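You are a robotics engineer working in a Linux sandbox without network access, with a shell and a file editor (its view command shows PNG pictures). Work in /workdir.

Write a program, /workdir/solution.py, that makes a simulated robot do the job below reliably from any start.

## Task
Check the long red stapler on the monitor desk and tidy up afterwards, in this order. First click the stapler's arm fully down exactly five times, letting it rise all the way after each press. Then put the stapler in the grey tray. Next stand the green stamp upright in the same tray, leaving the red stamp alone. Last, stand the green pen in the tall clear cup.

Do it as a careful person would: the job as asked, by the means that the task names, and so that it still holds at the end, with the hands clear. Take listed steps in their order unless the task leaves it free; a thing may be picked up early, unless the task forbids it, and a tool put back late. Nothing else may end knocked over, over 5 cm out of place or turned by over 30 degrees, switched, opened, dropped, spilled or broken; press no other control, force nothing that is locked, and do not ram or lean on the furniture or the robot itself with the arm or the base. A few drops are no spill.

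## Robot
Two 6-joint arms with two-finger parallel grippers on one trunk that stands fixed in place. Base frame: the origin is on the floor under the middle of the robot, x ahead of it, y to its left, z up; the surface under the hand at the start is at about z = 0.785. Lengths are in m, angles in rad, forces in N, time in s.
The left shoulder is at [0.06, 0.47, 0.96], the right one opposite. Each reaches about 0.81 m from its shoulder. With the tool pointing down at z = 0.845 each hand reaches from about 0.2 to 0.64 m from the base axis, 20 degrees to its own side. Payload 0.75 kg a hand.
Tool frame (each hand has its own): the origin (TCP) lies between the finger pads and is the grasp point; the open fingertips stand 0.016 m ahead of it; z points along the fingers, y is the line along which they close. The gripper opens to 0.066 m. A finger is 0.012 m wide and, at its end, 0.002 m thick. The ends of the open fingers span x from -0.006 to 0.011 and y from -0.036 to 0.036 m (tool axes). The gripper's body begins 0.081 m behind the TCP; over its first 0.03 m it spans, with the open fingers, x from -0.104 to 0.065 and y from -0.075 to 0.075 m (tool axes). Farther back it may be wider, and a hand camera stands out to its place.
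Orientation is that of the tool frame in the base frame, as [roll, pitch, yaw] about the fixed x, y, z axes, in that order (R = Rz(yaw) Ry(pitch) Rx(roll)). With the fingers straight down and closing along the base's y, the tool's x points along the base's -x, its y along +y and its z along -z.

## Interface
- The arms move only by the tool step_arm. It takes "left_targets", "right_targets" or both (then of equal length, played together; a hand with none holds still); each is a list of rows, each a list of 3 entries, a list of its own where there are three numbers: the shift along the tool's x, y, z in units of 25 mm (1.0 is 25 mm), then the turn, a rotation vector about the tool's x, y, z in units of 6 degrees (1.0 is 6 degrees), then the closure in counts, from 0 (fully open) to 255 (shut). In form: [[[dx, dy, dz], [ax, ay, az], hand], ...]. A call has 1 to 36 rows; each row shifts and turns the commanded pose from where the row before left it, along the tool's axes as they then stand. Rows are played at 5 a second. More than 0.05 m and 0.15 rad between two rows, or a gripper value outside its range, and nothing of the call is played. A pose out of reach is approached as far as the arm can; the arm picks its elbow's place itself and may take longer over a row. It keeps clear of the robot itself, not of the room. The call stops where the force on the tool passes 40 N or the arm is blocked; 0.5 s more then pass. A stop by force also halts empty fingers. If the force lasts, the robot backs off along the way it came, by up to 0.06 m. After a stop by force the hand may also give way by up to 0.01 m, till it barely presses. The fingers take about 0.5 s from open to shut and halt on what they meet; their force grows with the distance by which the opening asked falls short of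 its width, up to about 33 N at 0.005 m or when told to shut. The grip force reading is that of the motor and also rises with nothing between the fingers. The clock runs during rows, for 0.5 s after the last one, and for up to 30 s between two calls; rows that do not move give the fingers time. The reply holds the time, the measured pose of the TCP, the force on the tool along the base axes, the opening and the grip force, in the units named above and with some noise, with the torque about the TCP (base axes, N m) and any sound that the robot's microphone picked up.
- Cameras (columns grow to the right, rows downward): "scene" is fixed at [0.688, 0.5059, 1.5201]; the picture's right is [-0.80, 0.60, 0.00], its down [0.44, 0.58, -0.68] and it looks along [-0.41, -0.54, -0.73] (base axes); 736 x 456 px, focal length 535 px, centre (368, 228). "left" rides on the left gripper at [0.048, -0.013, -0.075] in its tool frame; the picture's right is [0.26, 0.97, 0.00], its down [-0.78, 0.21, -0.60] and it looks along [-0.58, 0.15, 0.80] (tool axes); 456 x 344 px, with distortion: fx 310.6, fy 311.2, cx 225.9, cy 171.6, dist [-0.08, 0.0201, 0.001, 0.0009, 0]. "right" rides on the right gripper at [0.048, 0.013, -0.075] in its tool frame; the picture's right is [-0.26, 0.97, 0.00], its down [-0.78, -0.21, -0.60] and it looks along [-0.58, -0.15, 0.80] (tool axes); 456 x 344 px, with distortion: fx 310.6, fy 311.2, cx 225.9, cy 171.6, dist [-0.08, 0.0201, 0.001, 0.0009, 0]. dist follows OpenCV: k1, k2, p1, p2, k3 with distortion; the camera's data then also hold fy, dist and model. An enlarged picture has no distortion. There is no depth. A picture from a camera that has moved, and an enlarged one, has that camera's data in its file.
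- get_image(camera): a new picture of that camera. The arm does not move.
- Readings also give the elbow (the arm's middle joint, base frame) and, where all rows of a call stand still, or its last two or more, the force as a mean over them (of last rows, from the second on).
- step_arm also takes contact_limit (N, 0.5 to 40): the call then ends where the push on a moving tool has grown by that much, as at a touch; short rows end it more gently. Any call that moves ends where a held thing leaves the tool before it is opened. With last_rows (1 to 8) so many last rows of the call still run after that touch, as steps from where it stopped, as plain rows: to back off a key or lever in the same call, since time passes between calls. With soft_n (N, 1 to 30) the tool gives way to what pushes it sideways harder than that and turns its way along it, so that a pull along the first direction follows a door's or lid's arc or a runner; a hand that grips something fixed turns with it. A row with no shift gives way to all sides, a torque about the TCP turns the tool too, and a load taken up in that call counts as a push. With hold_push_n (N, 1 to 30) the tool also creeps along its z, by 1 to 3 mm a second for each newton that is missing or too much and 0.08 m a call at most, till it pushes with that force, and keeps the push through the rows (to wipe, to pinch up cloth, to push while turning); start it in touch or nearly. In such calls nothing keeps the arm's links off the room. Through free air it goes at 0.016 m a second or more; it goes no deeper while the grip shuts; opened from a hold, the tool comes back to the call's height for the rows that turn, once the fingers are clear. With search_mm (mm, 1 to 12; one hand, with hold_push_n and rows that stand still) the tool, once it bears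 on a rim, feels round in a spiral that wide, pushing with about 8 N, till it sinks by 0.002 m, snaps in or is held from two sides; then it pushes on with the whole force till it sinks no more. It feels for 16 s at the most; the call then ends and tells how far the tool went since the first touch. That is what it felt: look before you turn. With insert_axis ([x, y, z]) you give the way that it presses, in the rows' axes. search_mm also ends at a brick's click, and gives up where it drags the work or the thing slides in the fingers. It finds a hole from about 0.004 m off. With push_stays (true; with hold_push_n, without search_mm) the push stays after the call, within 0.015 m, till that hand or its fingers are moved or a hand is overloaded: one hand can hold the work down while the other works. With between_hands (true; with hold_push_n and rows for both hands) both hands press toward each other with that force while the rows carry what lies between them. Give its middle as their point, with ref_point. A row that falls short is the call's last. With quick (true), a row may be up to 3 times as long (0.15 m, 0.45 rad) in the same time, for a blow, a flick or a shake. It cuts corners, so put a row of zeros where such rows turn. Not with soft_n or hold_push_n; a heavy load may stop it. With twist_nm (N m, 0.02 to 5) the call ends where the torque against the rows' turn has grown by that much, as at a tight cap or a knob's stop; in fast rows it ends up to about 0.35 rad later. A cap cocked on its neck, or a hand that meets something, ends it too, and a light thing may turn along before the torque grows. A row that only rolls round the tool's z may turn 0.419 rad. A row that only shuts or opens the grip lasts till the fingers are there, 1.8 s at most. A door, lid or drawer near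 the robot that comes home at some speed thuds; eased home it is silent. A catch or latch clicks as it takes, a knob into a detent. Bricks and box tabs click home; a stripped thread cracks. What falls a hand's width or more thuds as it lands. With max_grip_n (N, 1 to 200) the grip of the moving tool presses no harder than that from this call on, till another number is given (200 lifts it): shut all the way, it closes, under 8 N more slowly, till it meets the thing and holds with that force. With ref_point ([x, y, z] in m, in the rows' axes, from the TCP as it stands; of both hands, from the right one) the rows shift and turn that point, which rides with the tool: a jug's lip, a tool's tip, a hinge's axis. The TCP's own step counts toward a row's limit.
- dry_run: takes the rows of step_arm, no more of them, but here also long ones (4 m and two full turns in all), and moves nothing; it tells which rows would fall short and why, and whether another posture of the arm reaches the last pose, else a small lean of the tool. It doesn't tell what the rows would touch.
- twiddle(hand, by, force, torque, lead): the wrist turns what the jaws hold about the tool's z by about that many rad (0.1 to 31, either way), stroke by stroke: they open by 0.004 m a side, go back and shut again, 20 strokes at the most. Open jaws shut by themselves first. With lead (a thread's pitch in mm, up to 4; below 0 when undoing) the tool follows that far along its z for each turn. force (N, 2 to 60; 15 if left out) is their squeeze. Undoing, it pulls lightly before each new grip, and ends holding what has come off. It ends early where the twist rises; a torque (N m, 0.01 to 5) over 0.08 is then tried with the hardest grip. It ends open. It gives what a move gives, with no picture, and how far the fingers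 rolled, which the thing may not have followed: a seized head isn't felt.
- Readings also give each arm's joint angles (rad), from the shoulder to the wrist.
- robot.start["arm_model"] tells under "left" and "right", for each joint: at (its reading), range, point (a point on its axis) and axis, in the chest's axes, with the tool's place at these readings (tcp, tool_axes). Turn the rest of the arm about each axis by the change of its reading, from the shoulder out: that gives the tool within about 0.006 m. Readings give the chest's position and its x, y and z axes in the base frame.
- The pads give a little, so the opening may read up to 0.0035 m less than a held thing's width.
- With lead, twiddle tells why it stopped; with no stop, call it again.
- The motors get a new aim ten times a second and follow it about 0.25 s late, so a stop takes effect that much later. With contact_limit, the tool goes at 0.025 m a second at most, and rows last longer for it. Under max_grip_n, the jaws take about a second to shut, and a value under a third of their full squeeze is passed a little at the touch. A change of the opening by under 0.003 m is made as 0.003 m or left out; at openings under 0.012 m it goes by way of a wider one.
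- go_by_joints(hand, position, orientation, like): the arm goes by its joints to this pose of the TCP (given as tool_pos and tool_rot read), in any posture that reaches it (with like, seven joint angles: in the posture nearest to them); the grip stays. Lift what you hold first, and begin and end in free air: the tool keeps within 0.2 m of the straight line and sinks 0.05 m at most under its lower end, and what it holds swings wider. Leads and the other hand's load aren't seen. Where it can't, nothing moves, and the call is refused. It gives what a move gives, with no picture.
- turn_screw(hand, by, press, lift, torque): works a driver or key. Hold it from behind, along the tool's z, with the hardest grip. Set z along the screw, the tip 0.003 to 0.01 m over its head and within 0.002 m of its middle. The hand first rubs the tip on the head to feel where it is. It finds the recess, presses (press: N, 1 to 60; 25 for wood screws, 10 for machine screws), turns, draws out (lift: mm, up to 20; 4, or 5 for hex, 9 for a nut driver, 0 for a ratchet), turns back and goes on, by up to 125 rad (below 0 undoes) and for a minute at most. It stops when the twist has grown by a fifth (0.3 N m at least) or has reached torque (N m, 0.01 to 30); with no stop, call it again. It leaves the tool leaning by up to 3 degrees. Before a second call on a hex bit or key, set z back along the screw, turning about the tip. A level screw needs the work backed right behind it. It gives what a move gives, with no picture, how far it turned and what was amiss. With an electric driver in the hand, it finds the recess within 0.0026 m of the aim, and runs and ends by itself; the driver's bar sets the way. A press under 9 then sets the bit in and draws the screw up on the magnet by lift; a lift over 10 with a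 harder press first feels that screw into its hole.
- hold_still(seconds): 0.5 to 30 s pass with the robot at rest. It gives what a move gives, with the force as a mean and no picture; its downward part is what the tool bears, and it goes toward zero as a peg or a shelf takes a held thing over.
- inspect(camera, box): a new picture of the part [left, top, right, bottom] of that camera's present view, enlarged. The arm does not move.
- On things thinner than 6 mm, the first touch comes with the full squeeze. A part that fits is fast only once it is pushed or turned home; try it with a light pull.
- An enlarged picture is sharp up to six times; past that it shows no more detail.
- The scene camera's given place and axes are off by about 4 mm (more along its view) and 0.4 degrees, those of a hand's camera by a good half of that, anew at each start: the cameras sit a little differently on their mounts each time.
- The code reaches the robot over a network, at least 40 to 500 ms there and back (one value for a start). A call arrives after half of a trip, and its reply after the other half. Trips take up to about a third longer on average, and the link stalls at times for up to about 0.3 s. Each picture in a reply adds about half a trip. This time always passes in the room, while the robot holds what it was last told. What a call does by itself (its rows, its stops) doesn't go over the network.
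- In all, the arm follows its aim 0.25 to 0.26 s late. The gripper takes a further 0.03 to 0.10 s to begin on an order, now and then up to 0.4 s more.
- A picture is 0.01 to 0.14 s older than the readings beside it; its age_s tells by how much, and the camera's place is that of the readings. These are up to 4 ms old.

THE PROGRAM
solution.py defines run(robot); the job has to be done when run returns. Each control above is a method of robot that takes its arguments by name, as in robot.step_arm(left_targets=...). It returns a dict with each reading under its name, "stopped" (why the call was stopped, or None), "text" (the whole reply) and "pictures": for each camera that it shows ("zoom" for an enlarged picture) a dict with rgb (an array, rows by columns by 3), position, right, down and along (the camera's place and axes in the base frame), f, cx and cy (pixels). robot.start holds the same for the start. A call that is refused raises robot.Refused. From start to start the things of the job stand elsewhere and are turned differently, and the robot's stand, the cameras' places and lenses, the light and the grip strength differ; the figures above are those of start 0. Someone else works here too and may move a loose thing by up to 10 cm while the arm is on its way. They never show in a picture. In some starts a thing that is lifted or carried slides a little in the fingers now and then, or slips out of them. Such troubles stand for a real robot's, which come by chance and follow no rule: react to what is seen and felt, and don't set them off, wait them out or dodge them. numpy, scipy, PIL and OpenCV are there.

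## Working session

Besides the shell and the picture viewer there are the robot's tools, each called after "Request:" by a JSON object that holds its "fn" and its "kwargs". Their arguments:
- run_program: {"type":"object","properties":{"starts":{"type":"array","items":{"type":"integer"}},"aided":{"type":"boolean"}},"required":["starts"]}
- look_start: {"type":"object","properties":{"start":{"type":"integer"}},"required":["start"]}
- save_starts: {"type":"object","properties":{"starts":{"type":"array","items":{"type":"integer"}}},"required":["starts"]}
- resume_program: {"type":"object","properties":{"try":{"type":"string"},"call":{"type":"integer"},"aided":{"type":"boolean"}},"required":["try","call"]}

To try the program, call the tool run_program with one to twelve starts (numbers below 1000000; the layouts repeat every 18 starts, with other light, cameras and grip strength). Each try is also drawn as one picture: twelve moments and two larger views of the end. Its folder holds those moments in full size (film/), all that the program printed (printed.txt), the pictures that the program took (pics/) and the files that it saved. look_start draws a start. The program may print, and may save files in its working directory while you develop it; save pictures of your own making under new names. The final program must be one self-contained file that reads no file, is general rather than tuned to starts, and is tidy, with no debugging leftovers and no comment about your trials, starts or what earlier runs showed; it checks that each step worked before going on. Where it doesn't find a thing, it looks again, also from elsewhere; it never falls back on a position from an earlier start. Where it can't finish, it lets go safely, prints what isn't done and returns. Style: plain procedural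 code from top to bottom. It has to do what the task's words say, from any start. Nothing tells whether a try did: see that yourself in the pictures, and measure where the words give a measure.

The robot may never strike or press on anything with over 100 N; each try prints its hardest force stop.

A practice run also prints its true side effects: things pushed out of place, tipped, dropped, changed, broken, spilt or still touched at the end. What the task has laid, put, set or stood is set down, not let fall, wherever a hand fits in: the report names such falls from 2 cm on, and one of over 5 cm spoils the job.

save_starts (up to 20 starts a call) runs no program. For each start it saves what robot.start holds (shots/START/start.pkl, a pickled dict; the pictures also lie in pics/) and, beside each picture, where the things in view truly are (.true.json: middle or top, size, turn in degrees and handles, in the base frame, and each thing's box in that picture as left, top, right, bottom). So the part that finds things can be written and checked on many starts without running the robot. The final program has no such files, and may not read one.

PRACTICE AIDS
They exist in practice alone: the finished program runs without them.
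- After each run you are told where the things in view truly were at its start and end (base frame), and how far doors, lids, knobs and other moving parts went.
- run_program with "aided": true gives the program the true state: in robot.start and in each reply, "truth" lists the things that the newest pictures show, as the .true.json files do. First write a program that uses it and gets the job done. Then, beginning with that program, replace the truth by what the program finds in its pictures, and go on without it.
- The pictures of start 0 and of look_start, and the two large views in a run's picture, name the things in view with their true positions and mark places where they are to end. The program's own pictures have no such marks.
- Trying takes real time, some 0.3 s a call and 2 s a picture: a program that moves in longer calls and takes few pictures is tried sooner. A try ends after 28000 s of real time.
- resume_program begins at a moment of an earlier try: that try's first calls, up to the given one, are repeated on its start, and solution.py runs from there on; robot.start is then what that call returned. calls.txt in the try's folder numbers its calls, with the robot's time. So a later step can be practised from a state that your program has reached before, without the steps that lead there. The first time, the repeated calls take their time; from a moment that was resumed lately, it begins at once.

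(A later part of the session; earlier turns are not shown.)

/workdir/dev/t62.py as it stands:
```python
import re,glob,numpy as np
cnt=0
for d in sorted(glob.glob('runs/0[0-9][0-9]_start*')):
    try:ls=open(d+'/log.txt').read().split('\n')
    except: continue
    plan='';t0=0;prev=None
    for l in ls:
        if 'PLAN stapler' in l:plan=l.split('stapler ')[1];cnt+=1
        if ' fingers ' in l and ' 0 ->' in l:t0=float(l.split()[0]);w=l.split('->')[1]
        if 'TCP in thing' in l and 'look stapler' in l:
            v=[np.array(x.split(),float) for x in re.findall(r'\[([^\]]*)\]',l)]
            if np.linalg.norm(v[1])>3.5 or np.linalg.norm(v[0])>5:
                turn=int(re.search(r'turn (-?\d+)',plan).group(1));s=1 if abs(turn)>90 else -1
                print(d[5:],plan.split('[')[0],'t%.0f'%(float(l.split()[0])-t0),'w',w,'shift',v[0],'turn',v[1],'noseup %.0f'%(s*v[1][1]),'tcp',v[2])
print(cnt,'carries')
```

Request:
{"fn": "run_program", "kwargs": {"starts": [113,114,115,116,117,118,119,120,121,122,123,124]}}

```text
start 113: the program ran to its end; ended at 452 s after 296 calls; force stops 0; side effects: none; picture: runs/022_start113/film.png
truly, at the start (base frame, m): stapler arm middle [0.322, 0.008, 0.826], turned to -0.0 degrees (shut 0.0, open 9.0); stapler middle [0.321, 0.009, 0.801], turned -21.0 degrees; scrap tray top [0.32, -0.19, 0.788], turned 58.0 degrees; passed stamp middle [0.51, -0.02, 0.82], turned -90.0 degrees; pen middle [0.277, 0.222, 0.79], turned 3.0 degrees; tall sample cup middle [0.367, 0.106, 0.828], turned 85.0 degrees; scrap tray middle [0.32, -0.19, 0.796], turned 58.0 degrees; computer power button middle [0.577, 0.185, 0.914], slid to -0.0 (shut 0.0, open 0.004); reject stamp middle [0.48, 0.25, 0.82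], turned -90.0 degrees; power adapter middle [0.615, -0.095, 0.801], turned -98.0 degrees; tied cable bundle middle [0.626, 0.066, 0.799], turned -78.0 degrees; adapter cord middle [0.667, -0.254, 0.789]
truly, at the end (base frame, m): stapler arm middle [0.349, -0.209, 0.829], turned to -0.0 degrees (shut 0.0, open 9.0); stapler middle [0.349, -0.208, 0.804], turned -122.0 degrees; passed stamp middle [0.293, -0.149, 0.823], turned 59.0 degrees; pen middle [0.358, 0.108, 0.859], turned 164.0 degrees; tall sample cup middle [0.367, 0.106, 0.828], turned 85.0 degrees; scrap tray middle [0.32, -0.19, 0.796], turned 58.0 degrees; power adapter middle [0.615, -0.095, 0.801], turned -98.0 degrees; reject stamp middle [0.48, 0.25, 0.82], turned -90.0 degrees; computer power button middle [0.577, 0.185, 0.914], slid to -0.0 (shut 0.0, open 0.004); tied cable bundle middle [0.626, 0.066, 0.799], turned -78.0 degrees
truly, parts that move: stapler arm turns from 0 (shut) to 9 (open) degrees: -0 at the start, -0 to 9 on the way, -0 at the end; computer power button slides from 0 (shut) to 4 (open) mm: -0 at the start, -0 to -0 on the way, -0 at the end; melt flow tester start button slides from 0 (shut) to 4 (open) mm: -0 at the start, -0 to -0 on the way, -0 at the end; melt flow tester heat button slides from 0 (shut) to 4 (open) mm: -0 at the start, -0 to -0 on the way, -0 at the end
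Trouble: the pen slipped out of the fingers.
Trouble: the pen has slid in the fingers.
All done.

start 114: the program ran to its end; ended at 422 s after 284 calls; force stops 0; side effects: none; picture: runs/022_start114/film.png
truly, at the start (base frame, m): stapler arm middle [0.457, -0.044, 0.826], turned to -0.0 degrees (shut 0.0, open 9.0); stapler middle [0.456, -0.044, 0.801], turned -8.0 degrees; scrap tray top [0.353, -0.228, 0.788], turned -164.0 degrees; passed stamp middle [0.56, -0.02, 0.82], turned -90.0 degrees; pen middle [0.311, 0.209, 0.79], turned -138.0 degrees; tall sample cup middle [0.414, 0.172, 0.828], turned -29.0 degrees; scrap tray middle [0.353, -0.228, 0.796], turned -164.0 degrees; reject stamp middle [0.53, 0.25, 0.82], turned -90.0 degrees; computer power button middle [0.627, 0.185, 0.914], slid to -0.0 (shut 0.0, open 0.004); die plug knob middle [0.513, -0.544, 1.052], slid to 0.0 (shut 0.0, open 0.035); power adapter middle [0.665, -0.095, 0.801], turned -98.0 degrees
truly, at the end (base frame, m): stapler arm middle [0.363, -0.264, 0.829], turned to -0.0 degrees (shut 0.0, open 9.0); stapler middle [0.364, -0.263, 0.804], turned -165.0 degrees; scrap tray top [0.345, -0.231, 0.788], turned -164.0 degrees; passed stamp middle [0.377, -0.191, 0.823], turned -164.0 degrees; pen middle [0.419, 0.18, 0.859], turned 63.0 degrees; tall sample cup middle [0.414, 0.172, 0.828], turned -29.0 degrees; scrap tray middle [0.345, -0.231, 0.796], turned -164.0 degrees; power adapter middle [0.665, -0.095, 0.801], turned -98.0 degrees; reject stamp middle [0.53, 0.25, 0.82], turned -90.0 degrees; adapter cord middle [0.717, -0.254, 0.789]; computer power button middle [0.627, 0.185, 0.914], slid to -0.0 (shut 0.0, open 0.004)
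truly, parts that move: stapler arm turns from 0 (shut) to 9 (open) degrees: -0 at the start, -0 to 9 on the way, -0 at the end; computer power button slides from 0 (shut) to 4 (open) mm: -0 at the start, -0 to -0 on the way, -0 at the end; die plug knob slides from 0 (shut) to 35 (open) mm: 0 at the start, 0 to 0 on the way, 0 at the end; melt flow tester start button slides from 0 (shut) to 4 (open) mm: -0 at the start, -0 to -0 on the way, -0 at the end; melt flow tester heat button slides from 0 (shut) to 4 (open) mm: -0 at the start, -0 to -0 on the way, -0 at the end; melt flow tester purge button slides from 0 (shut) to 4 (open) mm: -0 at the start, -0 to -0 on the way, -0 at the end; melt flow bench drawer slides from 0 (shut) to 410 (open) mm: 0 at the start, 0 to 0 on the way, 0 at the end; melt flow tester cut button slides from 0 (shut) to 4 (open) mm: -0 at the start, -0 to -0 on the way, -0 at the end
Trouble: the pen is not where it was.
All done.

start 115: the program ran to its end; ended at 528 s after 298 calls; force stops 0; side effects: none; picture: runs/022_start115/film.png
truly, at the start (base frame, m): stapler arm middle [0.379, 0.089, 0.826], turned to -0.0 degrees (shut 0.0, open 9.0); stapler middle [0.379, 0.088, 0.801], turned 89.0 degrees; scrap tray top [0.399, -0.188, 0.788], turned 26.0 degrees; passed stamp middle [0.56, 0.03, 0.82], turned -90.0 degrees; pen middle [0.36, 0.227, 0.79], turned -18.0 degrees; tall sample cup middle [0.447, 0.152, 0.828], turned 103.0 degrees; scrap tray middle [0.399, -0.188, 0.796], turned 26.0 degrees; computer power button middle [0.627, 0.235, 0.914], slid to -0.0 (shut 0.0, open 0.004); reject stamp middle [0.53, 0.3, 0.82], turned -90.0 degrees
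truly, at the end (base frame, m): stapler arm middle [0.388, -0.158, 0.829], turned to -0.0 degrees (shut 0.0, open 9.0); stapler middle [0.387, -0.159, 0.804], turned 27.0 degrees; scrap tray top [0.401, -0.186, 0.788], turned 26.0 degrees; passed stamp middle [0.458, -0.209, 0.823], turned -154.0 degrees; pen middle [0.44, 0.145, 0.86], turned -139.0 degrees; tall sample cup middle [0.447, 0.152, 0.828], turned 103.0 degrees; scrap tray middle [0.401, -0.186, 0.796], turned 26.0 degrees; reject stamp middle [0.53, 0.3, 0.82], turned -90.0 degrees; computer power button middle [0.627, 0.235, 0.914], slid to -0.0 (shut 0.0, open 0.004); power adapter middle [0.665, -0.045, 0.801], turned -98.0 degrees; adapter cord middle [0.717, -0.204, 0.789]
truly, parts that move: stapler arm turns from 0 (shut) to 9 (open) degrees: -0 at the start, -0 to 9 on the way, -0 at the end; computer power button slides from 0 (shut) to 4 (open) mm: -0 at the start, -0 to -0 on the way, -0 at the end; melt flow tester start button slides from 0 (shut) to 4 (open) mm: -0 at the start, -0 to -0 on the way, -0 at the end; melt flow tester heat button slides from 0 (shut) to 4 (open) mm: -0 at the start, -0 to -0 on the way, -0 at the end; right desk outlet switch turns from 0 (shut) to 24 (open) degrees: 24 at the start, 24 to 24 on the way, 24 at the end
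All done.

start 116: the program ran to its end; ended at 411 s after 267 calls; force stops 0; side effects: none; picture: runs/022_start116/film.png
truly, at the start (base frame, m): stapler arm middle [0.382, -0.002, 0.826], turned to -0.0 degrees (shut 0.0, open 9.0); stapler middle [0.381, -0.001, 0.801], turned -42.0 degrees; scrap tray top [0.377, -0.225, 0.788], turned 101.0 degrees; passed stamp middle [0.56, -0.02, 0.82], turned -90.0 degrees; pen middle [0.274, 0.152, 0.79], turned 54.0 degrees; tall sample cup middle [0.434, 0.198, 0.828], turned 90.0 degrees; scrap tray middle [0.377, -0.225, 0.796], turned 101.0 degrees; reject stamp middle [0.53, 0.25, 0.82], turned -90.0 degrees; computer power button middle [0.627, 0.185, 0.914], slid to -0.0 (shut 0.0, open 0.004)
truly, at the end (base frame, m): stapler arm middle [0.412, -0.217, 0.829], turned to -0.0 degrees (shut 0.0, open 9.0); stapler middle [0.412, -0.218, 0.804], turned 100.0 degrees; passed stamp middle [0.326, -0.191, 0.823], turned 100.0 degrees; pen middle [0.436, 0.207, 0.859], turned 72.0 degrees; tall sample cup middle [0.434, 0.198, 0.828], turned 90.0 degrees; scrap tray middle [0.377, -0.223, 0.796], turned 101.0 degrees; power adapter middle [0.665, -0.095, 0.801], turned -98.0 degrees; reject stamp middle [0.53, 0.25, 0.82], turned -90.0 degrees; computer power button middle [0.627, 0.185, 0.914], slid to -0.0 (shut 0.0, open 0.004); computer monitor middle [0.735, 0.485, 1.062], turned -90.0 degrees
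truly, parts that move: stapler arm turns from 0 (shut) to 9 (open) degrees: -0 at the start, -0 to 9 on the way, -0 at the end; computer power button slides from 0 (shut) to 4 (open) mm: -0 at the start, -0 to -0 on the way, -0 at the end; die plug knob slides from 0 (shut) to 35 (open) mm: 0 at the start, 0 to 0 on the way, 0 at the end
All done.

start 117: the program ran to its end; ended at 400 s after 289 calls; force stops 0; side effects: none; picture: runs/022_start117/film.png
truly, at the start (base frame, m): stapler arm middle [0.363, -0.035, 0.826], turned to -0.0 degrees (shut 0.0, open 9.0); stapler middle [0.362, -0.035, 0.801], turned -4.0 degrees; scrap tray top [0.323, -0.257, 0.788], turned -78.0 degrees; passed stamp middle [0.56, -0.02, 0.82], turned -90.0 degrees; pen middle [0.368, 0.232, 0.79], turned -161.0 degrees; tall sample cup middle [0.412, 0.073, 0.828], turned 161.0 degrees; scrap tray middle [0.323, -0.257, 0.796], turned -78.0 degrees; reject stamp middle [0.53, 0.25, 0.82], turned -90.0 degrees; computer power button middle [0.627, 0.185, 0.914], slid to -0.0 (shut 0.0, open 0.004); die plug knob middle [0.513, -0.544, 1.052], slid to 0.0 (shut 0.0, open 0.035)
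truly, at the end (base frame, m): stapler arm middle [0.358, -0.253, 0.829], turned to -0.0 degrees (shut 0.0, open 9.0); stapler middle [0.358, -0.251, 0.804], turned -79.0 degrees; passed stamp middle [0.272, -0.228, 0.823], turned 102.0 degrees; pen middle [0.402, 0.069, 0.86], turned -166.0 degrees; tall sample cup middle [0.412, 0.073, 0.828], turned 161.0 degrees; scrap tray middle [0.323, -0.257, 0.796], turned -78.0 degrees; die plug knob middle [0.513, -0.544, 1.052], slid to 0.0 (shut 0.0, open 0.035); power adapter middle [0.665, -0.095, 0.801], turned -98.0 degrees; adapter cord middle [0.717, -0.254, 0.789]; reject stamp middle [0.53, 0.25, 0.82], turned -90.0 degrees; computer power button middle [0.627, 0.185, 0.914], slid to -0.0 (shut 0.0, open 0.004); tied cable bundle middle [0.676, 0.066, 0.799], turned -78.0 degrees
truly, parts that move: stapler arm turns from 0 (shut) to 9 (open) degrees: -0 at the start, -0 to 9 on the way, -0 at the end; computer power button slides from 0 (shut) to 4 (open) mm: -0 at the start, -0 to -0 on the way, -0 at the end; die plug knob slides from 0 (shut) to 35 (open) mm: 0 at the start, 0 to 0 on the way, 0 at the end; melt flow tester start button slides from 0 (shut) to 4 (open) mm: -0 at the start, -0 to -0 on the way, -0 at the end; melt flow tester heat button slides from 0 (shut) to 4 (open) mm: -0 at the start, -0 to -0 on the way, -0 at the end; melt flow tester purge button slides from 0 (shut) to 4 (open) mm: -0 at the start, -0 to -0 on the way, -0 at the end; melt flow bench drawer slides from 0 (shut) to 410 (open) mm: 0 at the start, 0 to 0 on the way, 0 at the end; melt flow tester cut button slides from 0 (shut) to 4 (open) mm: -0 at the start, -0 to -0 on the way, -0 at the end
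All done.

start 118: the program ran to its end; ended at 336 s after 244 calls; force stops 0; side effects: none; picture: runs/022_start118/film.png
truly, at the start (base frame, m): stapler arm middle [0.328, -0.043, 0.826], turned to -0.0 degrees (shut 0.0, open 9.0); stapler middle [0.329, -0.043, 0.801], turned -178.0 degrees; scrap tray top [0.313, -0.178, 0.788], turned 178.0 degrees; passed stamp middle [0.56, -0.02, 0.82], turned -90.0 degrees; pen middle [0.401, 0.06, 0.79], turned -158.0 degrees; tall sample cup middle [0.46, 0.253, 0.828], turned -152.0 degrees; scrap tray middle [0.313, -0.178, 0.796], turned 178.0 degrees; reject stamp middle [0.53, 0.25, 0.82], turned -90.0 degrees; computer power button middle [0.627, 0.185, 0.914], slid to -0.0 (shut 0.0, open 0.004); power adapter middle [0.665, -0.095, 0.801], turned -98.0 degrees; adapter cord middle [0.717, -0.254, 0.789]
truly, at the end (base frame, m): stapler arm middle [0.313, -0.146, 0.829], turned to -0.0 degrees (shut 0.0, open 9.0); stapler middle [0.314, -0.146, 0.804], turned 179.0 degrees; passed stamp middle [0.333, -0.223, 0.823], turned 178.0 degrees; pen middle [0.465, 0.261, 0.859], turned 67.0 degrees; tall sample cup middle [0.46, 0.253, 0.828], turned -152.0 degrees; scrap tray middle [0.313, -0.178, 0.796], turned 178.0 degrees; power adapter middle [0.665, -0.095, 0.801], turned -98.0 degrees; reject stamp middle [0.53, 0.25, 0.82], turned -90.0 degrees; computer monitor middle [0.735, 0.485, 1.062], turned -90.0 degrees; computer power button middle [0.627, 0.185, 0.914], slid to -0.0 (shut 0.0, open 0.004); adapter cord middle [0.717, -0.254, 0.789]; tied cable bundle middle [0.676, 0.066, 0.799], turned -78.0 degrees
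truly, parts that move: stapler arm turns from 0 (shut) to 9 (open) degrees: -0 at the start, -0 to 9 on the way, -0 at the end; computer power button slides from 0 (shut) to 4 (open) mm: -0 at the start, -0 to -0 on the way, -0 at the end; die plug knob slides from 0 (shut) to 35 (open) mm: 0 at the start, 0 to 0 on the way, 0 at the end; melt flow tester start button slides from 0 (shut) to 4 (open) mm: -0 at the start, -0 to -0 on the way, -0 at the end; right desk outlet switch turns from 0 (shut) to 24 (open) degrees: 24 at the start, 24 to 24 on the way, 24 at the end
All done.

start 119: the program ran to its end; ended at 367 s after 279 calls; force stops 0; side effects: none; picture: runs/022_start119/film.png
truly, at the start (base frame, m): stapler arm middle [0.404, -0.028, 0.826], turned to -0.0 degrees (shut 0.0, open 9.0); stapler middle [0.403, -0.028, 0.801], turned 12.0 degrees; scrap tray top [0.326, -0.183, 0.788], turned 2.0 degrees; passed stamp middle [0.51, -0.02, 0.82], turned -90.0 degrees; pen middle [0.218, 0.132, 0.79], turned -78.0 degrees; tall sample cup middle [0.35, 0.23, 0.828], turned -16.0 degrees; computer power button middle [0.577, 0.185, 0.914], slid to -0.0 (shut 0.0, open 0.004); reject stamp middle [0.48, 0.25, 0.82], turned -90.0 degrees; scrap tray middle [0.326, -0.183, 0.796], turned 2.0 degrees; tied cable bundle middle [0.626, 0.066, 0.799], turned -78.0 degrees; power adapter middle [0.615, -0.095, 0.801], turned -98.0 degrees
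truly, at the end (base frame, m): stapler arm middle [0.327, -0.15, 0.829], turned to -0.0 degrees (shut 0.0, open 9.0); stapler middle [0.325, -0.15, 0.804], turned 3.0 degrees; passed stamp middle [0.368, -0.211, 0.823], turned 2.0 degrees; pen middle [0.355, 0.239, 0.859], turned 54.0 degrees; tall sample cup middle [0.35, 0.23, 0.828], turned -16.0 degrees; scrap tray middle [0.326, -0.183, 0.796], turned 2.0 degrees; reject stamp middle [0.48, 0.25, 0.82], turned -90.0 degrees; power adapter middle [0.615, -0.095, 0.801], turned -98.0 degrees; computer power button middle [0.577, 0.185, 0.914], slid to -0.0 (shut 0.0, open 0.004); computer monitor middle [0.685, 0.485, 1.062], turned -90.0 degrees; die plug knob middle [0.463, -0.544, 1.052], slid to 0.0 (shut 0.0, open 0.035); tied cable bundle middle [0.626, 0.066, 0.799], turned -78.0 degrees
truly, parts that move: stapler arm turns from 0 (shut) to 9 (open) degrees: -0 at the start, -0 to 9 on the way, -0 at the end; computer power button slides from 0 (shut) to 4 (open) mm: -0 at the start, -0 to -0 on the way, -0 at the end; die plug knob slides from 0 (shut) to 35 (open) mm: 0 at the start, 0 to 0 on the way, 0 at the end; melt flow tester start button slides from 0 (shut) to 4 (open) mm: -0 at the start, -0 to -0 on the way, -0 at the end; right desk outlet switch turns from 0 (shut) to 24 (open) degrees: 24 at the start, 24 to 24 on the way, 24 at the end
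Trouble: the green stamp has slid in the fingers.
Trouble: the pen is not where it was.
All done.

start 120: the program ran to its end; ended at 482 s after 348 calls; force stops 0; side effects: none; picture: runs/022_start120/film.png
truly, at the start (base frame, m): stapler arm middle [0.461, 0.073, 0.826], turned to -0.0 degrees (shut 0.0, open 9.0); stapler middle [0.462, 0.072, 0.801], turned 132.0 degrees; scrap tray top [0.36, -0.207, 0.788], turned 108.0 degrees; passed stamp middle [0.56, -0.02, 0.82], turned -90.0 degrees; pen middle [0.305, 0.148, 0.79], turned 165.0 degrees; tall sample cup middle [0.352, 0.085, 0.828], turned 9.0 degrees; scrap tray middle [0.36, -0.207, 0.796], turned 108.0 degrees; computer power button middle [0.627, 0.185, 0.914], slid to -0.0 (shut 0.0, open 0.004); reject stamp middle [0.53, 0.25, 0.82], turned -90.0 degrees
truly, at the end (base frame, m): stapler arm middle [0.394, -0.199, 0.829], turned to -0.0 degrees (shut 0.0, open 9.0); stapler middle [0.394, -0.197, 0.804], turned -72.0 degrees; passed stamp middle [0.318, -0.22, 0.823], turned -72.0 degrees; pen middle [0.358, 0.093, 0.859], turned 54.0 degrees; tall sample cup middle [0.352, 0.085, 0.828], turned 9.0 degrees; scrap tray middle [0.36, -0.207, 0.796], turned 108.0 degrees; power adapter middle [0.665, -0.095, 0.801], turned -98.0 degrees; reject stamp middle [0.53, 0.25, 0.82], turned -90.0 degrees
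truly, parts that move: stapler arm turns from 0 (shut) to 9 (open) degrees: -0 at the start, -0 to 9 on the way, -0 at the end; computer power button slides from 0 (shut) to 4 (open) mm: -0 at the start, -0 to -0 on the way, -0 at the end; melt flow tester start button slides from 0 (shut) to 4 (open) mm: -0 at the start, -0 to -0 on the way, -0 at the end; melt flow tester heat button slides from 0 (shut) to 4 (open) mm: -0 at the start, -0 to -0 on the way, -0 at the end; melt flow tester purge button slides from 0 (shut) to 4 (open) mm: -0 at the start, -0 to -0 on the way, -0 at the end
Trouble: the stapler's arm was not felt on its stop.
All done.

start 121: the program ran to its end; ended at 556 s after 346 calls; force stops 0; side effects: none; picture: runs/022_start121/film.png
truly, at the start (base frame, m): stapler arm middle [0.492, 0.096, 0.826], turned to -0.0 degrees (shut 0.0, open 9.0); stapler middle [0.493, 0.096, 0.801], turned -169.0 degrees; scrap tray top [0.357, -0.247, 0.788], turned -105.0 degrees; passed stamp middle [0.56, -0.02, 0.82], turned -90.0 degrees; pen middle [0.304, 0.117, 0.79], turned 164.0 degrees; tall sample cup middle [0.46, 0.236, 0.828], turned -139.0 degrees; reject stamp middle [0.53, 0.25, 0.82], turned -90.0 degrees; computer power button middle [0.627, 0.185, 0.914], slid to -0.0 (shut 0.0, open 0.004); scrap tray middle [0.357, -0.247, 0.796], turned -105.0 degrees; tied cable bundle middle [0.676, 0.066, 0.799], turned -78.0 degrees
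truly, at the end (base frame, m): stapler arm middle [0.389, -0.259, 0.829], turned to -0.0 degrees (shut 0.0, open 9.0); stapler middle [0.39, -0.258, 0.804], turned -105.0 degrees; scrap tray top [0.357, -0.248, 0.788], turned -105.0 degrees; passed stamp middle [0.339, -0.202, 0.823], turned -106.0 degrees; pen middle [0.458, 0.225, 0.859], turned -94.0 degrees; tall sample cup middle [0.46, 0.236, 0.828], turned -139.0 degrees; reject stamp middle [0.53, 0.25, 0.82], turned -90.0 degrees; scrap tray middle [0.357, -0.248, 0.796], turned -105.0 degrees; computer monitor middle [0.735, 0.485, 1.062], turned -90.0 degrees; computer power button middle [0.627, 0.185, 0.914], slid to -0.0 (shut 0.0, open 0.004)
truly, parts that move: stapler arm turns from 0 (shut) to 9 (open) degrees: -0 at the start, -0 to 9 on the way, -0 at the end; computer power button slides from 0 (shut) to 4 (open) mm: -0 at the start, -0 to -0 on the way, -0 at the end; die plug knob slides from 0 (shut) to 35 (open) mm: 0 at the start, 0 to 0 on the way, 0 at the end; melt flow tester start button slides from 0 (shut) to 4 (open) mm: -0 at the start, -0 to -0 on the way, -0 at the end; melt flow tester heat button slides from 0 (shut) to 4 (open) mm: -0 at the start, -0 to -0 on the way, -0 at the end; melt flow tester purge button slides from 0 (shut) to 4 (open) mm: -0 at the start, -0 to -0 on the way, -0 at the end; melt flow bench drawer slides from 0 (shut) to 410 (open) mm: 0 at the start, 0 to 0 on the way, 0 at the end; right desk outlet switch turns from 0 (shut) to 24 (open) degrees: 24 at the start, 24 to 24 on the way, 24 at the end
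Trouble: the stapler is not where it was.
All done.

start 122: the program ran to its end; ended at 756 s after 440 calls; force stops 0; side effects: none; picture: runs/022_start122/film.png
truly, at the start (base frame, m): stapler arm middle [0.488, -0.045, 0.826], turned to -0.0 degrees (shut 0.0, open 9.0); stapler middle [0.487, -0.045, 0.801], turned -5.0 degrees; scrap tray top [0.428, -0.201, 0.788], turned 165.0 degrees; passed stamp middle [0.61, 0.03, 0.82], turned -90.0 degrees; pen middle [0.326, 0.099, 0.79], turned -89.0 degrees; tall sample cup middle [0.489, 0.235, 0.828], turned 0.0 degrees; scrap tray middle [0.428, -0.201, 0.796], turned 165.0 degrees; reject stamp middle [0.58, 0.3, 0.82], turned -90.0 degrees
truly, at the end (base frame, m): stapler arm middle [0.438, -0.169, 0.829], turned to -0.0 degrees (shut 0.0, open 9.0); stapler middle [0.436, -0.169, 0.804], turned -14.0 degrees; passed stamp middle [0.457, -0.254, 0.823], turned -15.0 degrees; pen middle [0.482, 0.243, 0.859], turned 122.0 degrees; tall sample cup middle [0.489, 0.235, 0.828], turned 0.0 degrees; scrap tray middle [0.429, -0.201, 0.796], turned 166.0 degrees; reject stamp middle [0.58, 0.3, 0.82], turned -90.0 degrees; power adapter middle [0.715, -0.045, 0.801], turned -98.0 degrees; computer power button middle [0.677, 0.235, 0.914], slid to -0.0 (shut 0.0, open 0.004)
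truly, parts that move: stapler arm turns from 0 (shut) to 9 (open) degrees: -0 at the start, -0 to 9 on the way, -0 at the end; die plug knob slides from 0 (shut) to 35 (open) mm: 0 at the start, 0 to 0 on the way, 0 at the end; computer power button slides from 0 (shut) to 4 (open) mm: -0 at the start, -0 to -0 on the way, -0 at the end; melt flow tester start button slides from 0 (shut) to 4 (open) mm: -0 at the start, -0 to -0 on the way, -0 at the end; right desk outlet switch turns from 0 (shut) to 24 (open) degrees: 24 at the start, 24 to 24 on the way, 24 at the end; melt flow bench drawer slides from 0 (shut) to 410 (open) mm: 0 at the start, 0 to 0 on the way, 0 at the end
Trouble: the stapler is not seen with its arm up.
Trouble: the green stamp slipped out of the fingers.
Trouble: the pen slipped out of the fingers.
All done.

start 123: the program ran to its end; ended at 462 s after 260 calls; force stops 0; side effects: none; picture: runs/022_start123/film.png
truly, at the start (base frame, m): stapler arm middle [0.438, 0.047, 0.826], turned to -0.0 degrees (shut 0.0, open 9.0); stapler middle [0.438, 0.046, 0.801], turned 86.0 degrees; scrap tray top [0.35, -0.222, 0.788], turned -31.0 degrees; passed stamp middle [0.56, -0.07, 0.82], turned -90.0 degrees; pen middle [0.333, 0.19, 0.79], turned -32.0 degrees; tall sample cup middle [0.38, 0.081, 0.828], turned 87.0 degrees; scrap tray middle [0.35, -0.222, 0.796], turned -31.0 degrees; reject stamp middle [0.53, 0.2, 0.82], turned -90.0 degrees; computer power button middle [0.627, 0.135, 0.914], slid to -0.0 (shut 0.0, open 0.004)
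truly, at the end (base frame, m): stapler arm middle [0.367, -0.194, 0.829], turned to -0.0 degrees (shut 0.0, open 9.0); stapler middle [0.368, -0.194, 0.804], turned 149.0 degrees; passed stamp middle [0.363, -0.282, 0.823], turned 149.0 degrees; pen middle [0.371, 0.076, 0.859], turned -156.0 degrees; tall sample cup middle [0.38, 0.081, 0.828], turned 87.0 degrees; scrap tray middle [0.35, -0.222, 0.796], turned -31.0 degrees; power adapter middle [0.665, -0.145, 0.801], turned -98.0 degrees; computer power button middle [0.627, 0.135, 0.914], slid to -0.0 (shut 0.0, open 0.004); die plug knob middle [0.513, -0.594, 1.052], slid to 0.0 (shut 0.0, open 0.035); reject stamp middle [0.53, 0.2, 0.82], turned -90.0 degrees; tied cable bundle middle [0.676, 0.016, 0.799], turned -78.0 degrees; adapter cord middle [0.717, -0.304, 0.789]
truly, parts that move: stapler arm turns from 0 (shut) to 9 (open) degrees: -0 at the start, -0 to 9 on the way, -0 at the end; computer power button slides from 0 (shut) to 4 (open) mm: -0 at the start, -0 to -0 on the way, -0 at the end; die plug knob slides from 0 (shut) to 35 (open) mm: 0 at the start, 0 to 0 on the way, 0 at the end; melt flow tester start button slides from 0 (shut) to 4 (open) mm: -0 at the start, -0 to -0 on the way, -0 at the end; right desk outlet switch turns from 0 (shut) to 24 (open) degrees: 24 at the start, 24 to 24 on the way, 24 at the end
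All done.

start 124: the program ran to its end; ended at 533 s after 354 calls; force stops 0; side effects: none; picture: runs/022_start124/film.png
truly, at the start (base frame, m): stapler arm middle [0.471, 0.011, 0.826], turned to -0.0 degrees (shut 0.0, open 9.0); stapler middle [0.471, 0.01, 0.801], turned 106.0 degrees; scrap tray top [0.406, -0.214, 0.788], turned -144.0 degrees; passed stamp middle [0.61, 0.03, 0.82], turned -90.0 degrees; pen middle [0.43, 0.172, 0.79], turned -70.0 degrees; tall sample cup middle [0.527, 0.286, 0.828], turned 169.0 degrees; scrap tray middle [0.406, -0.214, 0.796], turned -144.0 degrees; reject stamp middle [0.58, 0.3, 0.82], turned -90.0 degrees; computer power button middle [0.677, 0.235, 0.914], slid to -0.0 (shut 0.0, open 0.004)
truly, at the end (base frame, m): stapler arm middle [0.429, -0.241, 0.829], turned to -0.0 degrees (shut 0.0, open 9.0); stapler middle [0.428, -0.242, 0.804], turned 36.0 degrees; scrap tray top [0.406, -0.214, 0.788], turned -144.0 degrees; passed stamp middle [0.411, -0.155, 0.823], turned 36.0 degrees; pen middle [0.523, 0.276, 0.859], turned -112.0 degrees; tall sample cup middle [0.527, 0.286, 0.828], turned 169.0 degrees; scrap tray middle [0.406, -0.214, 0.796], turned -144.0 degrees; reject stamp middle [0.58, 0.3, 0.82], turned -90.0 degrees; computer power button middle [0.677, 0.235, 0.914], slid to -0.0 (shut 0.0, open 0.004)
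truly, parts that move: stapler arm turns from 0 (shut) to 9 (open) degrees: -0 at the start, -0 to 9 on the way, -0 at the end; computer power button slides from 0 (shut) to 4 (open) mm: -0 at the start, -0 to -0 on the way, -0 at the end; die plug knob slides from 0 (shut) to 35 (open) mm: 0 at the start, 0 to 0 on the way, 0 at the end; melt flow tester start button slides from 0 (shut) to 4 (open) mm: -0 at the start, -0 to -0 on the way, -0 at the end; melt flow tester heat button slides from 0 (shut) to 4 (open) mm: -0 at the start, -0 to -0 on the way, -0 at the end; melt flow tester purge button slides from 0 (shut) to 4 (open) mm: -0 at the start, -0 to -0 on the way, -0 at the end; melt flow tester cut button slides from 0 (shut) to 4 (open) mm: -0 at the start, -0 to -0 on the way, -0 at the end; melt flow tester power switch turns from 0 (shut) to 24 (open) degrees: -0 at the start, -0 to -0 on the way, -0 at the end
All done.
```

```bash
cd /workdir && grep -c ' click ' runs/022_start*/log.txt; python3 dev/t62.py 2>&1 | tail -20; cat dev/build.sh
```

```text
runs/022_start113/log.txt:5
runs/022_start114/log.txt:5
runs/022_start115/log.txt:5
runs/022_start116/log.txt:5
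runs/022_start117/log.txt:5
runs/022_start118/log.txt:5
runs/022_start119/log.txt:5
runs/022_start120/log.txt:5
runs/022_start121/log.txt:5
runs/022_start122/log.txt:5
runs/022_start123/log.txt:5
runs/022_start124/log.txt:5
008_start16 right tilt -30 turn -10  t9 w 35.1 32.7 shift [0.1 0.2 0.9] turn [ 1.5  0.8 -4.7] noseup -1 tcp [-1.3 -0.2 43.4]
008_start2 right tilt -30 turn 180  t16 w 35.5 24.0 shift [3.9 1.1 4.4] turn [-0.8  7.  -0.5] noseup 7 tcp [ 1.5  0.6 46. ]
011_start16 right tilt -30 turn -10  t4 w 35.5 33.4 shift [ 0.  -0.4 -0.5] turn [ 2.2  0.2 -5.1] noseup -0 tcp [-0.4 -0.3 43.7]
011_start25 right tilt -30 turn -0  t22 w 34.7 28.5 shift [-6.   2.2  8.4] turn [-0.8  0.4 -0.8] noseup -0 tcp [-1.4  0.2 54.1]
011_start26 right tilt -10 turn 180  t32 w 32.7 23.0 shift [12.   0.5  4.4] turn [-0.7 17.9  0.1] noseup 18 tcp [ 1.2  0.1 46.1]
011_start29 right tilt 10 turn 180  t13 w 32.9 23.7 shift [11.3  1.5 -2.6] turn [-2.  17.4  1.3] noseup 17 tcp [ 1.4 -0.2 44.4]
013_start38 right tilt -30 turn 180  t16 w 33.0 26.1 shift [17.2 -0.7 10.9] turn [ 0.7 31.3  0.7] noseup 31 tcp [ 4.3 -1.1 47.5]
014_start43 right tilt 30 turn 180  t45 w 32.7 32.8 shift [ 7.5 -0.6  0.7] turn [0.1 5.5 0.5] noseup 6 tcp [-0.6 -2.1 46.5]
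014_start53 right tilt 10 turn 180  t16 w 32.5 31.4 shift [ 2.1  0.5 -3.6] turn [-0.6  4.1 -1. ] noseup 4 tcp [ 1.1 -0.  39.5]
014_start53 right tilt 10 turn 180  t23 w 32.5 31.4 shift [ 2.   0.2 -2.3] turn [-0.6  4.1  0.1] noseup 4 tcp [ 1.3 -0.2 37.7]
015_start55 left tilt 10 turn 180  t21 w 31.8 30.6 shift [ 3.3  1.1 -5.2] turn [-1.4  9.   1.4] noseup 9 tcp [ 1.9  0.4 34.8]
015_start61 right tilt -30 turn -0  t21 w 34.8 32.7 shift [-3.7  1.4  6.5] turn [-0.8 -0.4 -0.8] noseup 0 tcp [-0.2  0.2 51.8]
016_start74 right tilt -30 turn 180  t26 w 33.0 21.4 shift [-6.6 -0.9  1.9] turn [ 0.6  1.3 -0.5] noseup 1 tcp [ 6.6 -0.8 46.5]
016_start75 right tilt 0 turn 180  t14 w 32.5 23.1 shift [ 3.9  1.5 -3.6] turn [-2.1  4.8  0.7] noseup 5 tcp [-0.8 -0.3 39.9]
017_start79 right tilt 30 turn 180  t4 w 33.7 33.2 shift [ 5.5  0.7 -8.2] turn [-0.5 14.8  0.6] noseup 15 tcp [ 1.1  0.1 39.8]
017_start80 right tilt -20 turn 170  t5 w 34.0 21.1 shift [ 2.2  0.4 -0.2] turn [-0.8  3.9 -1.5] noseup 4 tcp [ 0.8  0.7 40.6]
017_start80 right tilt -20 turn 170  t43 w 34.0 21.1 shift [ 4.8 -1.  -1.2] turn [0.3 7.  1.6] noseup 7 tcp [ 0.4 -0.3 39. ]
020_start109 right tilt 10 turn 180  t17 w 33.1 33.0 shift [23.2 -0.2 -6.5] turn [ 0.2 42.4 -0.1] noseup 42 tcp [10.9 -0.3 47.1]
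022_start116 right tilt -20 turn 170  t4 w 34.0 32.8 shift [ 0.2 -1.2 -0.4] turn [ 1.6  0.2 -3.5] noseup 0 tcp [-5.1  0.4 38.9]
169 carries
#!/bin/sh
# build.sh [addon.py ...]
cd /workdir; cat src/[1-9]_*.py "$@" > solution.py; python3 -m py_compile solution.py
```

```bash
cd /workdir && ls runs/022_start120 && cat runs/022_start120/printed.txt; grep -n 'click\|stop' runs/022_start120/log.txt | head -40
```

```text
calls.txt
film
film.png
log.txt
pics
printed.txt
snaps.pkl
solution.py
v001.jpg
v002.jpg
v003.jpg
v004.jpg
v005.jpg
v006.jpg
v007.jpg
v008.jpg
v009.jpg
v010.jpg
v011.jpg
v012.jpg
v013.jpg
v014.jpg
v015.jpg
v016.jpg
v017.jpg
v018.jpg
v019.jpg
v020.jpg
v021.jpg
v022.jpg
v023.jpg
v024.jpg
v025.jpg
v026.jpg
v027.jpg
v028.jpg
v029.jpg
v030.jpg
v031.jpg
v032.jpg
v033.jpg
v034.jpg
v035.jpg
v036.jpg
v037.jpg
v038.jpg
v039.jpg
v040.jpg
v041.jpg
v042.jpg
v043.jpg
v044.jpg
v045.jpg
v046.jpg
v047.jpg
v048.jpg
v049.jpg
v050.jpg
v051.jpg
v052.jpg
v053.jpg
v054.jpg
v055.jpg
v056.jpg
v057.jpg
v058.jpg
v059.jpg
v060.jpg
v061.jpg
v062.jpg
v063.jpg
v064.jpg
v065.jpg
v066.jpg
v067.jpg
v068.jpg
v069.jpg
v070.jpg
v071.jpg
v072.jpg
v073.jpg
v074.jpg
v075.jpg
v076.jpg
v077.jpg
v078.jpg
v079.jpg
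v080.jpg
v081.jpg
v082.jpg
v083.jpg
v084.jpg
v085.jpg
v086.jpg
v087.jpg
v088.jpg
v089.jpg
v090.jpg
v091.jpg
v092.jpg
v093.jpg
v094.jpg
v095.jpg
v096.jpg
v097.jpg
v098.jpg
v099.jpg
v100.jpg
v101.jpg
v102.jpg
v103.jpg
v104.jpg
v105.jpg
v106.jpg
v107.jpg
v108.jpg
v109.jpg
v110.jpg
v111.jpg
v112.jpg
v113.jpg
v114.jpg
v115.jpg
v116.jpg
v117.jpg
v118.jpg
v119.jpg
v120.jpg
v121.jpg
v122.jpg
v123.jpg
v124.jpg
v125.jpg
v126.jpg
v127.jpg
v128.jpg
v129.jpg
v130.jpg
v131.jpg
v132.jpg
v133.jpg
v134.jpg
v135.jpg
v136.jpg
v137.jpg
v138.jpg
Trouble: the stapler's arm was not felt on its stop.
All done.
50:  47.4 c39 == click_stapler
71:  69.3 c53 click 1
82:  80.5 c61 !! press the stapler's arm was not felt on its stop
90:  91.4 c64 == click_stapler
130: 116.0 c91 click 2
140: 126.2 c98 click 3
151: 137.0 c106 click 4
161: 146.4 c113 click 5
```

```bash
cd /workdir && sed -n 50,135p runs/022_start120/log.txt | cut -c1-220; grep -n -i 'sound\|heard\|click' runs/022_start120/calls.txt | head
```

```text
  47.4 c39 == click_stapler
  47.4 c39 == find stapler
  47.4 c40  see v027 scene f1602 sta+100/100 gre+95/69 tra?73/17 pen+100/70 red+100/113 cup+82/88
  47.4 c40  look stapler True moved [-0.1 -0.1 -0. ] [-0.  0. -0.] at [466.7  70.5 784.8] err 
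  47.4 c41  see v028 scene f481 sta+100/100 gre+100/130 tra?55/100 pen+114/99 red+100/130 cup+86/100
  52.3 c42  travel r [ 230.3 -248.6 1129.6] miss [-0.1  0.7 -1.1] 0.2deg q [ 0.9 -0.6  2.  -0.   1.2  0. ] w66.0
  57.8 c43  travel l [494.7  39.4 911.5] miss [ 3.9 -1.3  2.9] 0.9deg q [-0.8  0.7  1.1 -0.   0.9  0.1] w66.0
  57.8 c44  see v029 scene f1595 sta+100/62 gre+95/69 tra?73/17 red+96/113 cup?100/45
  57.8 c45  see v030 right f800 sta+88/130 gre+100/130 pen+119/67 red+100/69 cup+93/86
  57.8 c45  look stapler True moved [-0.2  0.  -0. ] [-0.  0. -0.] at [466.2  70.5 784.8] err 
  62.1 c47  reach l [494.5  39.4 873.5] miss [-0.6  0.7  0.7] 0.2deg F [ 0.1 -0.9  4.9] w0.0
  62.1 c48  see v031 right f800 sta+87/125 gre+100/130 pen+119/62 cup+95/86
  62.1 c48  look stapler True moved [-0.  0. -0.] [-0.  0. -0.] at [466.1  70.6 784.8] err 
  62.1 c48 press left touch z 861.5
  64.0 c49    z 860.0 [494.4  39.4] aim-read -5.0 [ 3.  -3.5  4.4]
  64.0 c49  reach l [494.5  39.5 861.5] miss [0.  0.  1.5] 0.3deg F [ 3.  -3.5  4.4] w0.0
  65.8 c50    z 848.8 [499.2  34.1] aim-read -5.1 [-15.3  15.4   5.2]
  65.8 c50  reach l [497.1  36.5 840.7] miss [-2.   2.4 -8.1] 0.8deg F [-15.3  15.4   5.2] w0.0
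  67.0 c51    z 847.1 [500.1  32.6] aim-read -7.3 [-13.3  14.    5.2]
  68.2 c52    z 845.0 [500.7  32. ] aim-read -9.2 [-5.7  8.   6.8]
  69.3 c53    z 843.9 [501.3  31. ] aim-read -12.1 [-6.5  8.3  8.4]
  69.3 c53 click 1
  74.5 c56  reach l [494.5  39.5 873.5] miss [0.6 1.4 0.2] 0.5deg F [ 6.  -6.1 -5.8] w0.0
  74.5 c57  see v032 right f800 sta+87/125 gre+100/130 pen+119/62 cup+95/86
  74.5 c57  look stapler True moved [-2.3  2.7  0. ] [-0.   0.  -0.1] at [463.8  73.3 784.8] err 
  74.5 c57 press left touch z 861.5
  76.2 c58    z 863.2 [493.   40.7] aim-read 17.4 [ 18.1 -18.3  -2. ]
  76.2 c58  reach l [492.1  42.2 861.5] miss [-0.9  1.5 -1.7] 0.4deg F [ 18.1 -18.3  -2. ] w0.0
  78.2 c59    z 844.7 [496.   36.8] aim-read -3.8 [-10.5  10.4   3.2]
  78.2 c59  reach l [494.7  39.2 840.7] miss [-1.3  2.4 -3.9] 0.6deg F [-10.5  10.4   3.2] w0.0
  79.3 c60    z 840.8 [496.6  36.3] aim-read -3.9 [-7.5  8.4  3.5]
  80.5 c61    z 837.5 [497.6  35.6] aim-read -4.6 [-5.1  5.9  4. ]
  80.5 c61 !! press the stapler's arm was not felt on its stop
  80.5 c61 == back_off left
  83.7 c62    z 882.9 [481.6  53.7] aim-read 15.2 [ 15.4 -15.4  -4.5]
  83.7 c62  reach l [483.   51.7 882.5] miss [ 1.4 -2.  -0.4] 0.1deg F [ 15.4 -15.4  -4.5] w0.0
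  89.2 c63    z 1123.0 [223.4 256.1] aim-read 4.7 [  2.7   0.2 -10.1]
  89.2 c63  travel l [ 225.5  253.9 1117.8] miss [ 2.1 -2.2 -5.2] 1.5deg q [-0.9 -0.5  1.9  0.   1.4 -0. ] w0.0
  91.4 c64    z 1123.2 [222.9 256.2] aim-read 4.5 [-1.2  0.2 -0.1]
  91.4 c64 == back_off right
  91.4 c64 == click_stapler
  91.4 c64 == find stapler
  91.4 c65  see v033 scene f1602 sta-0/130 gre+92/61 tra?64/17 pen+109/72 red+100/113 cup+76/98
  91.4 c66  see v034 left f705 sta-0/130 gre+100/100 tra?100/12 pen?125/19 cup+97/91
  91.4 c67  see v035 right f799 sta-0/130 gre+100/130 pen+119/67 red+100/130 cup+95/86
  91.4 c67  look stapler False moved [ 0.  0. -0.] [ 0. -0. -0.] at [463.8  73.3 784.8] err 
  93.8 c68    z 1121.7 [255.  276.5] aim-read -3.2 [ 0.5 -2.4  4.9]
  93.8 c68  travel l [ 255.4  277.8 1120.6] miss [ 0.4  1.3 -1.2] 0.8deg q [-0.8 -0.5  1.9 -0.   1.3  0. ] w65.9
  93.8 c68  travel r [ 229.  -247.6 1129.6] miss [-0.   1.9  0.2] 0.2deg q [ 0.9 -0.6  2.  -0.   1.2  0. ] w66.0
  93.8 c69  see v036 scene f1602 sta-0/130 gre+100/61 tra?73/17 pen+109/72 red+100/113 cup+81/98
  93.8 c70  see v037 left f677 sta-0/130 gre+100/100 cup+92/77
  93.8 c71  see v038 right f799 sta-0/130 gre+100/130 pen+119/67 red+100/130 cup+95/88
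  93.8 c71  look stapler False moved [ 0. -0. -0.] [ 0. -0. -0.] at [463.8  73.3 784.8] err 
  93.8 c75  see v039 scene f1579 sta+100/100 gre+100/130 pen+99/38 red+100/130 cup+88/53
  93.8 c75  search scene stapler False True [516.6  86.2 785. ]
  93.8 c76  see v040 scene f1595 sta+100/100 gre+100/100 pen+110/39 red+100/130 cup+94/53
  93.8 c77  see v041 left f741 sta+100/130 gre+100/130 red+100/42 cup+91/52
  93.8 c78  see v042 right f881 sta+88/130 gre+100/130 pen+114/34 red+100/130 cup?86/45
  93.8 c78  look stapler True moved [-0.1  0.2 -0.1] [-0.   0.  -0.1] at [516.5  86.5 784.9] err 
  93.8 c79  see v043 scene f481 sta+100/100 gre+95/130 tra?55/100 pen+116/99 red+100/130 cup+86/100
  98.5 c80    z 1132.3 [ 240.  -256.4] aim-read 0.6 [3.2 8.7 6.4]
  98.5 c80  travel r [ 240.1 -254.5 1132.7] miss [0.  1.9 0.4] 0.2deg q [ 0.9 -0.6  2.  -0.   1.2  0. ] w66.0
 104.2 c81    z 910.6 [534.9  51.6] aim-read -2.0 [-21.3  15.7  -2.5]
 104.2 c81  travel l [534.5  50.2 911.7] miss [-0.4 -1.4  1.1] 0.5deg q [-0.7  0.7  1.1 -0.1  0.8  0.2] w65.9
 104.2 c82  see v044 scene f1590 sta+100/69 gre+97/100 pen?125/16 red+100/72 cup+97/55
 104.2 c83  see v045 right f866 sta+88/130 gre+100/130 pen+118/27 red+100/130 cup?88/27
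 104.2 c83  look stapler True moved [ 0.2  0.1 -0. ] [-0.  0.  0.] at [516.2  86.4 784.9] err 
 106.2 c84    z 910.8 [535.7  51.4] aim-read -2.2 [0.  1.4 3.1]
 108.7 c85    z 877.5 [536.9  50.3] aim-read -8.0 [ 6.  -4.8  5.6]
 109.9 c86    z 872.9 [536.   51.2] aim-read -7.3 [ 5.3 -4.2  5.2]
 109.9 c86  reach l [534.7  50.4 873.6] miss [-1.3 -0.8  0.7] 0.2deg F [ 5.3 -4.2  5.2] w0.0
 109.9 c87  see v046 right f866 sta+87/127 gre+100/130 pen+118/27 red+100/100 cup?94/27
 109.9 c87  look stapler True moved [ 0. -0. -0.] [-0.  0. -0.] at [516.2  86.4 784.9] err 
 109.9 c87 press left touch z 861.6
 111.6 c88    z 862.2 [534.5  50.4] aim-read -7.8 [ 4.5 -3.5  6.2]
 111.6 c88  reach l [534.7  50.4 861.6] miss [ 0.2 -0.  -0.6] 0.2deg F [ 4.5 -3.5  6.2] w0.0
 113.6 c89    z 847.3 [538.   44.1] aim-read -6.9 [-14.3  13.4   5.4]
 113.6 c89  reach l [536.5  46.8 840.8] miss [-1.5  2.7 -6.4] 0.7deg F [-14.3  13.4   5.4] w0.0
 114.8 c90    z 844.7 [538.9  42.8] aim-read -8.3 [-11.4   8.8   7.3]
 116.0 c91    z 844.1 [539.6  41.9] aim-read -11.7 [-6.7  5.   7.1]
 116.0 c91 click 2
 121.3 c94  reach l [534.7  50.4 873.6] miss [-1.5 -1.  -0.4] 0.4deg F [ 21.9 -18.3  -1.9] w0.0
 121.3 c95  see v047 right f866 sta+87/128 gre+100/130 pen+125/27 red+100/100 cup?89/28
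 121.3 c95  look stapler True moved [-2.1  3.5 -0. ] [-0.   0.  -0.4] at [514.2  89.9 784.9] err 
 121.3 c95 press left touch z 861.6
 123.0 c96    z 861.3 [531.6  53.4] aim-read -0.5 [ 8.3 -7.8  4.1]
```

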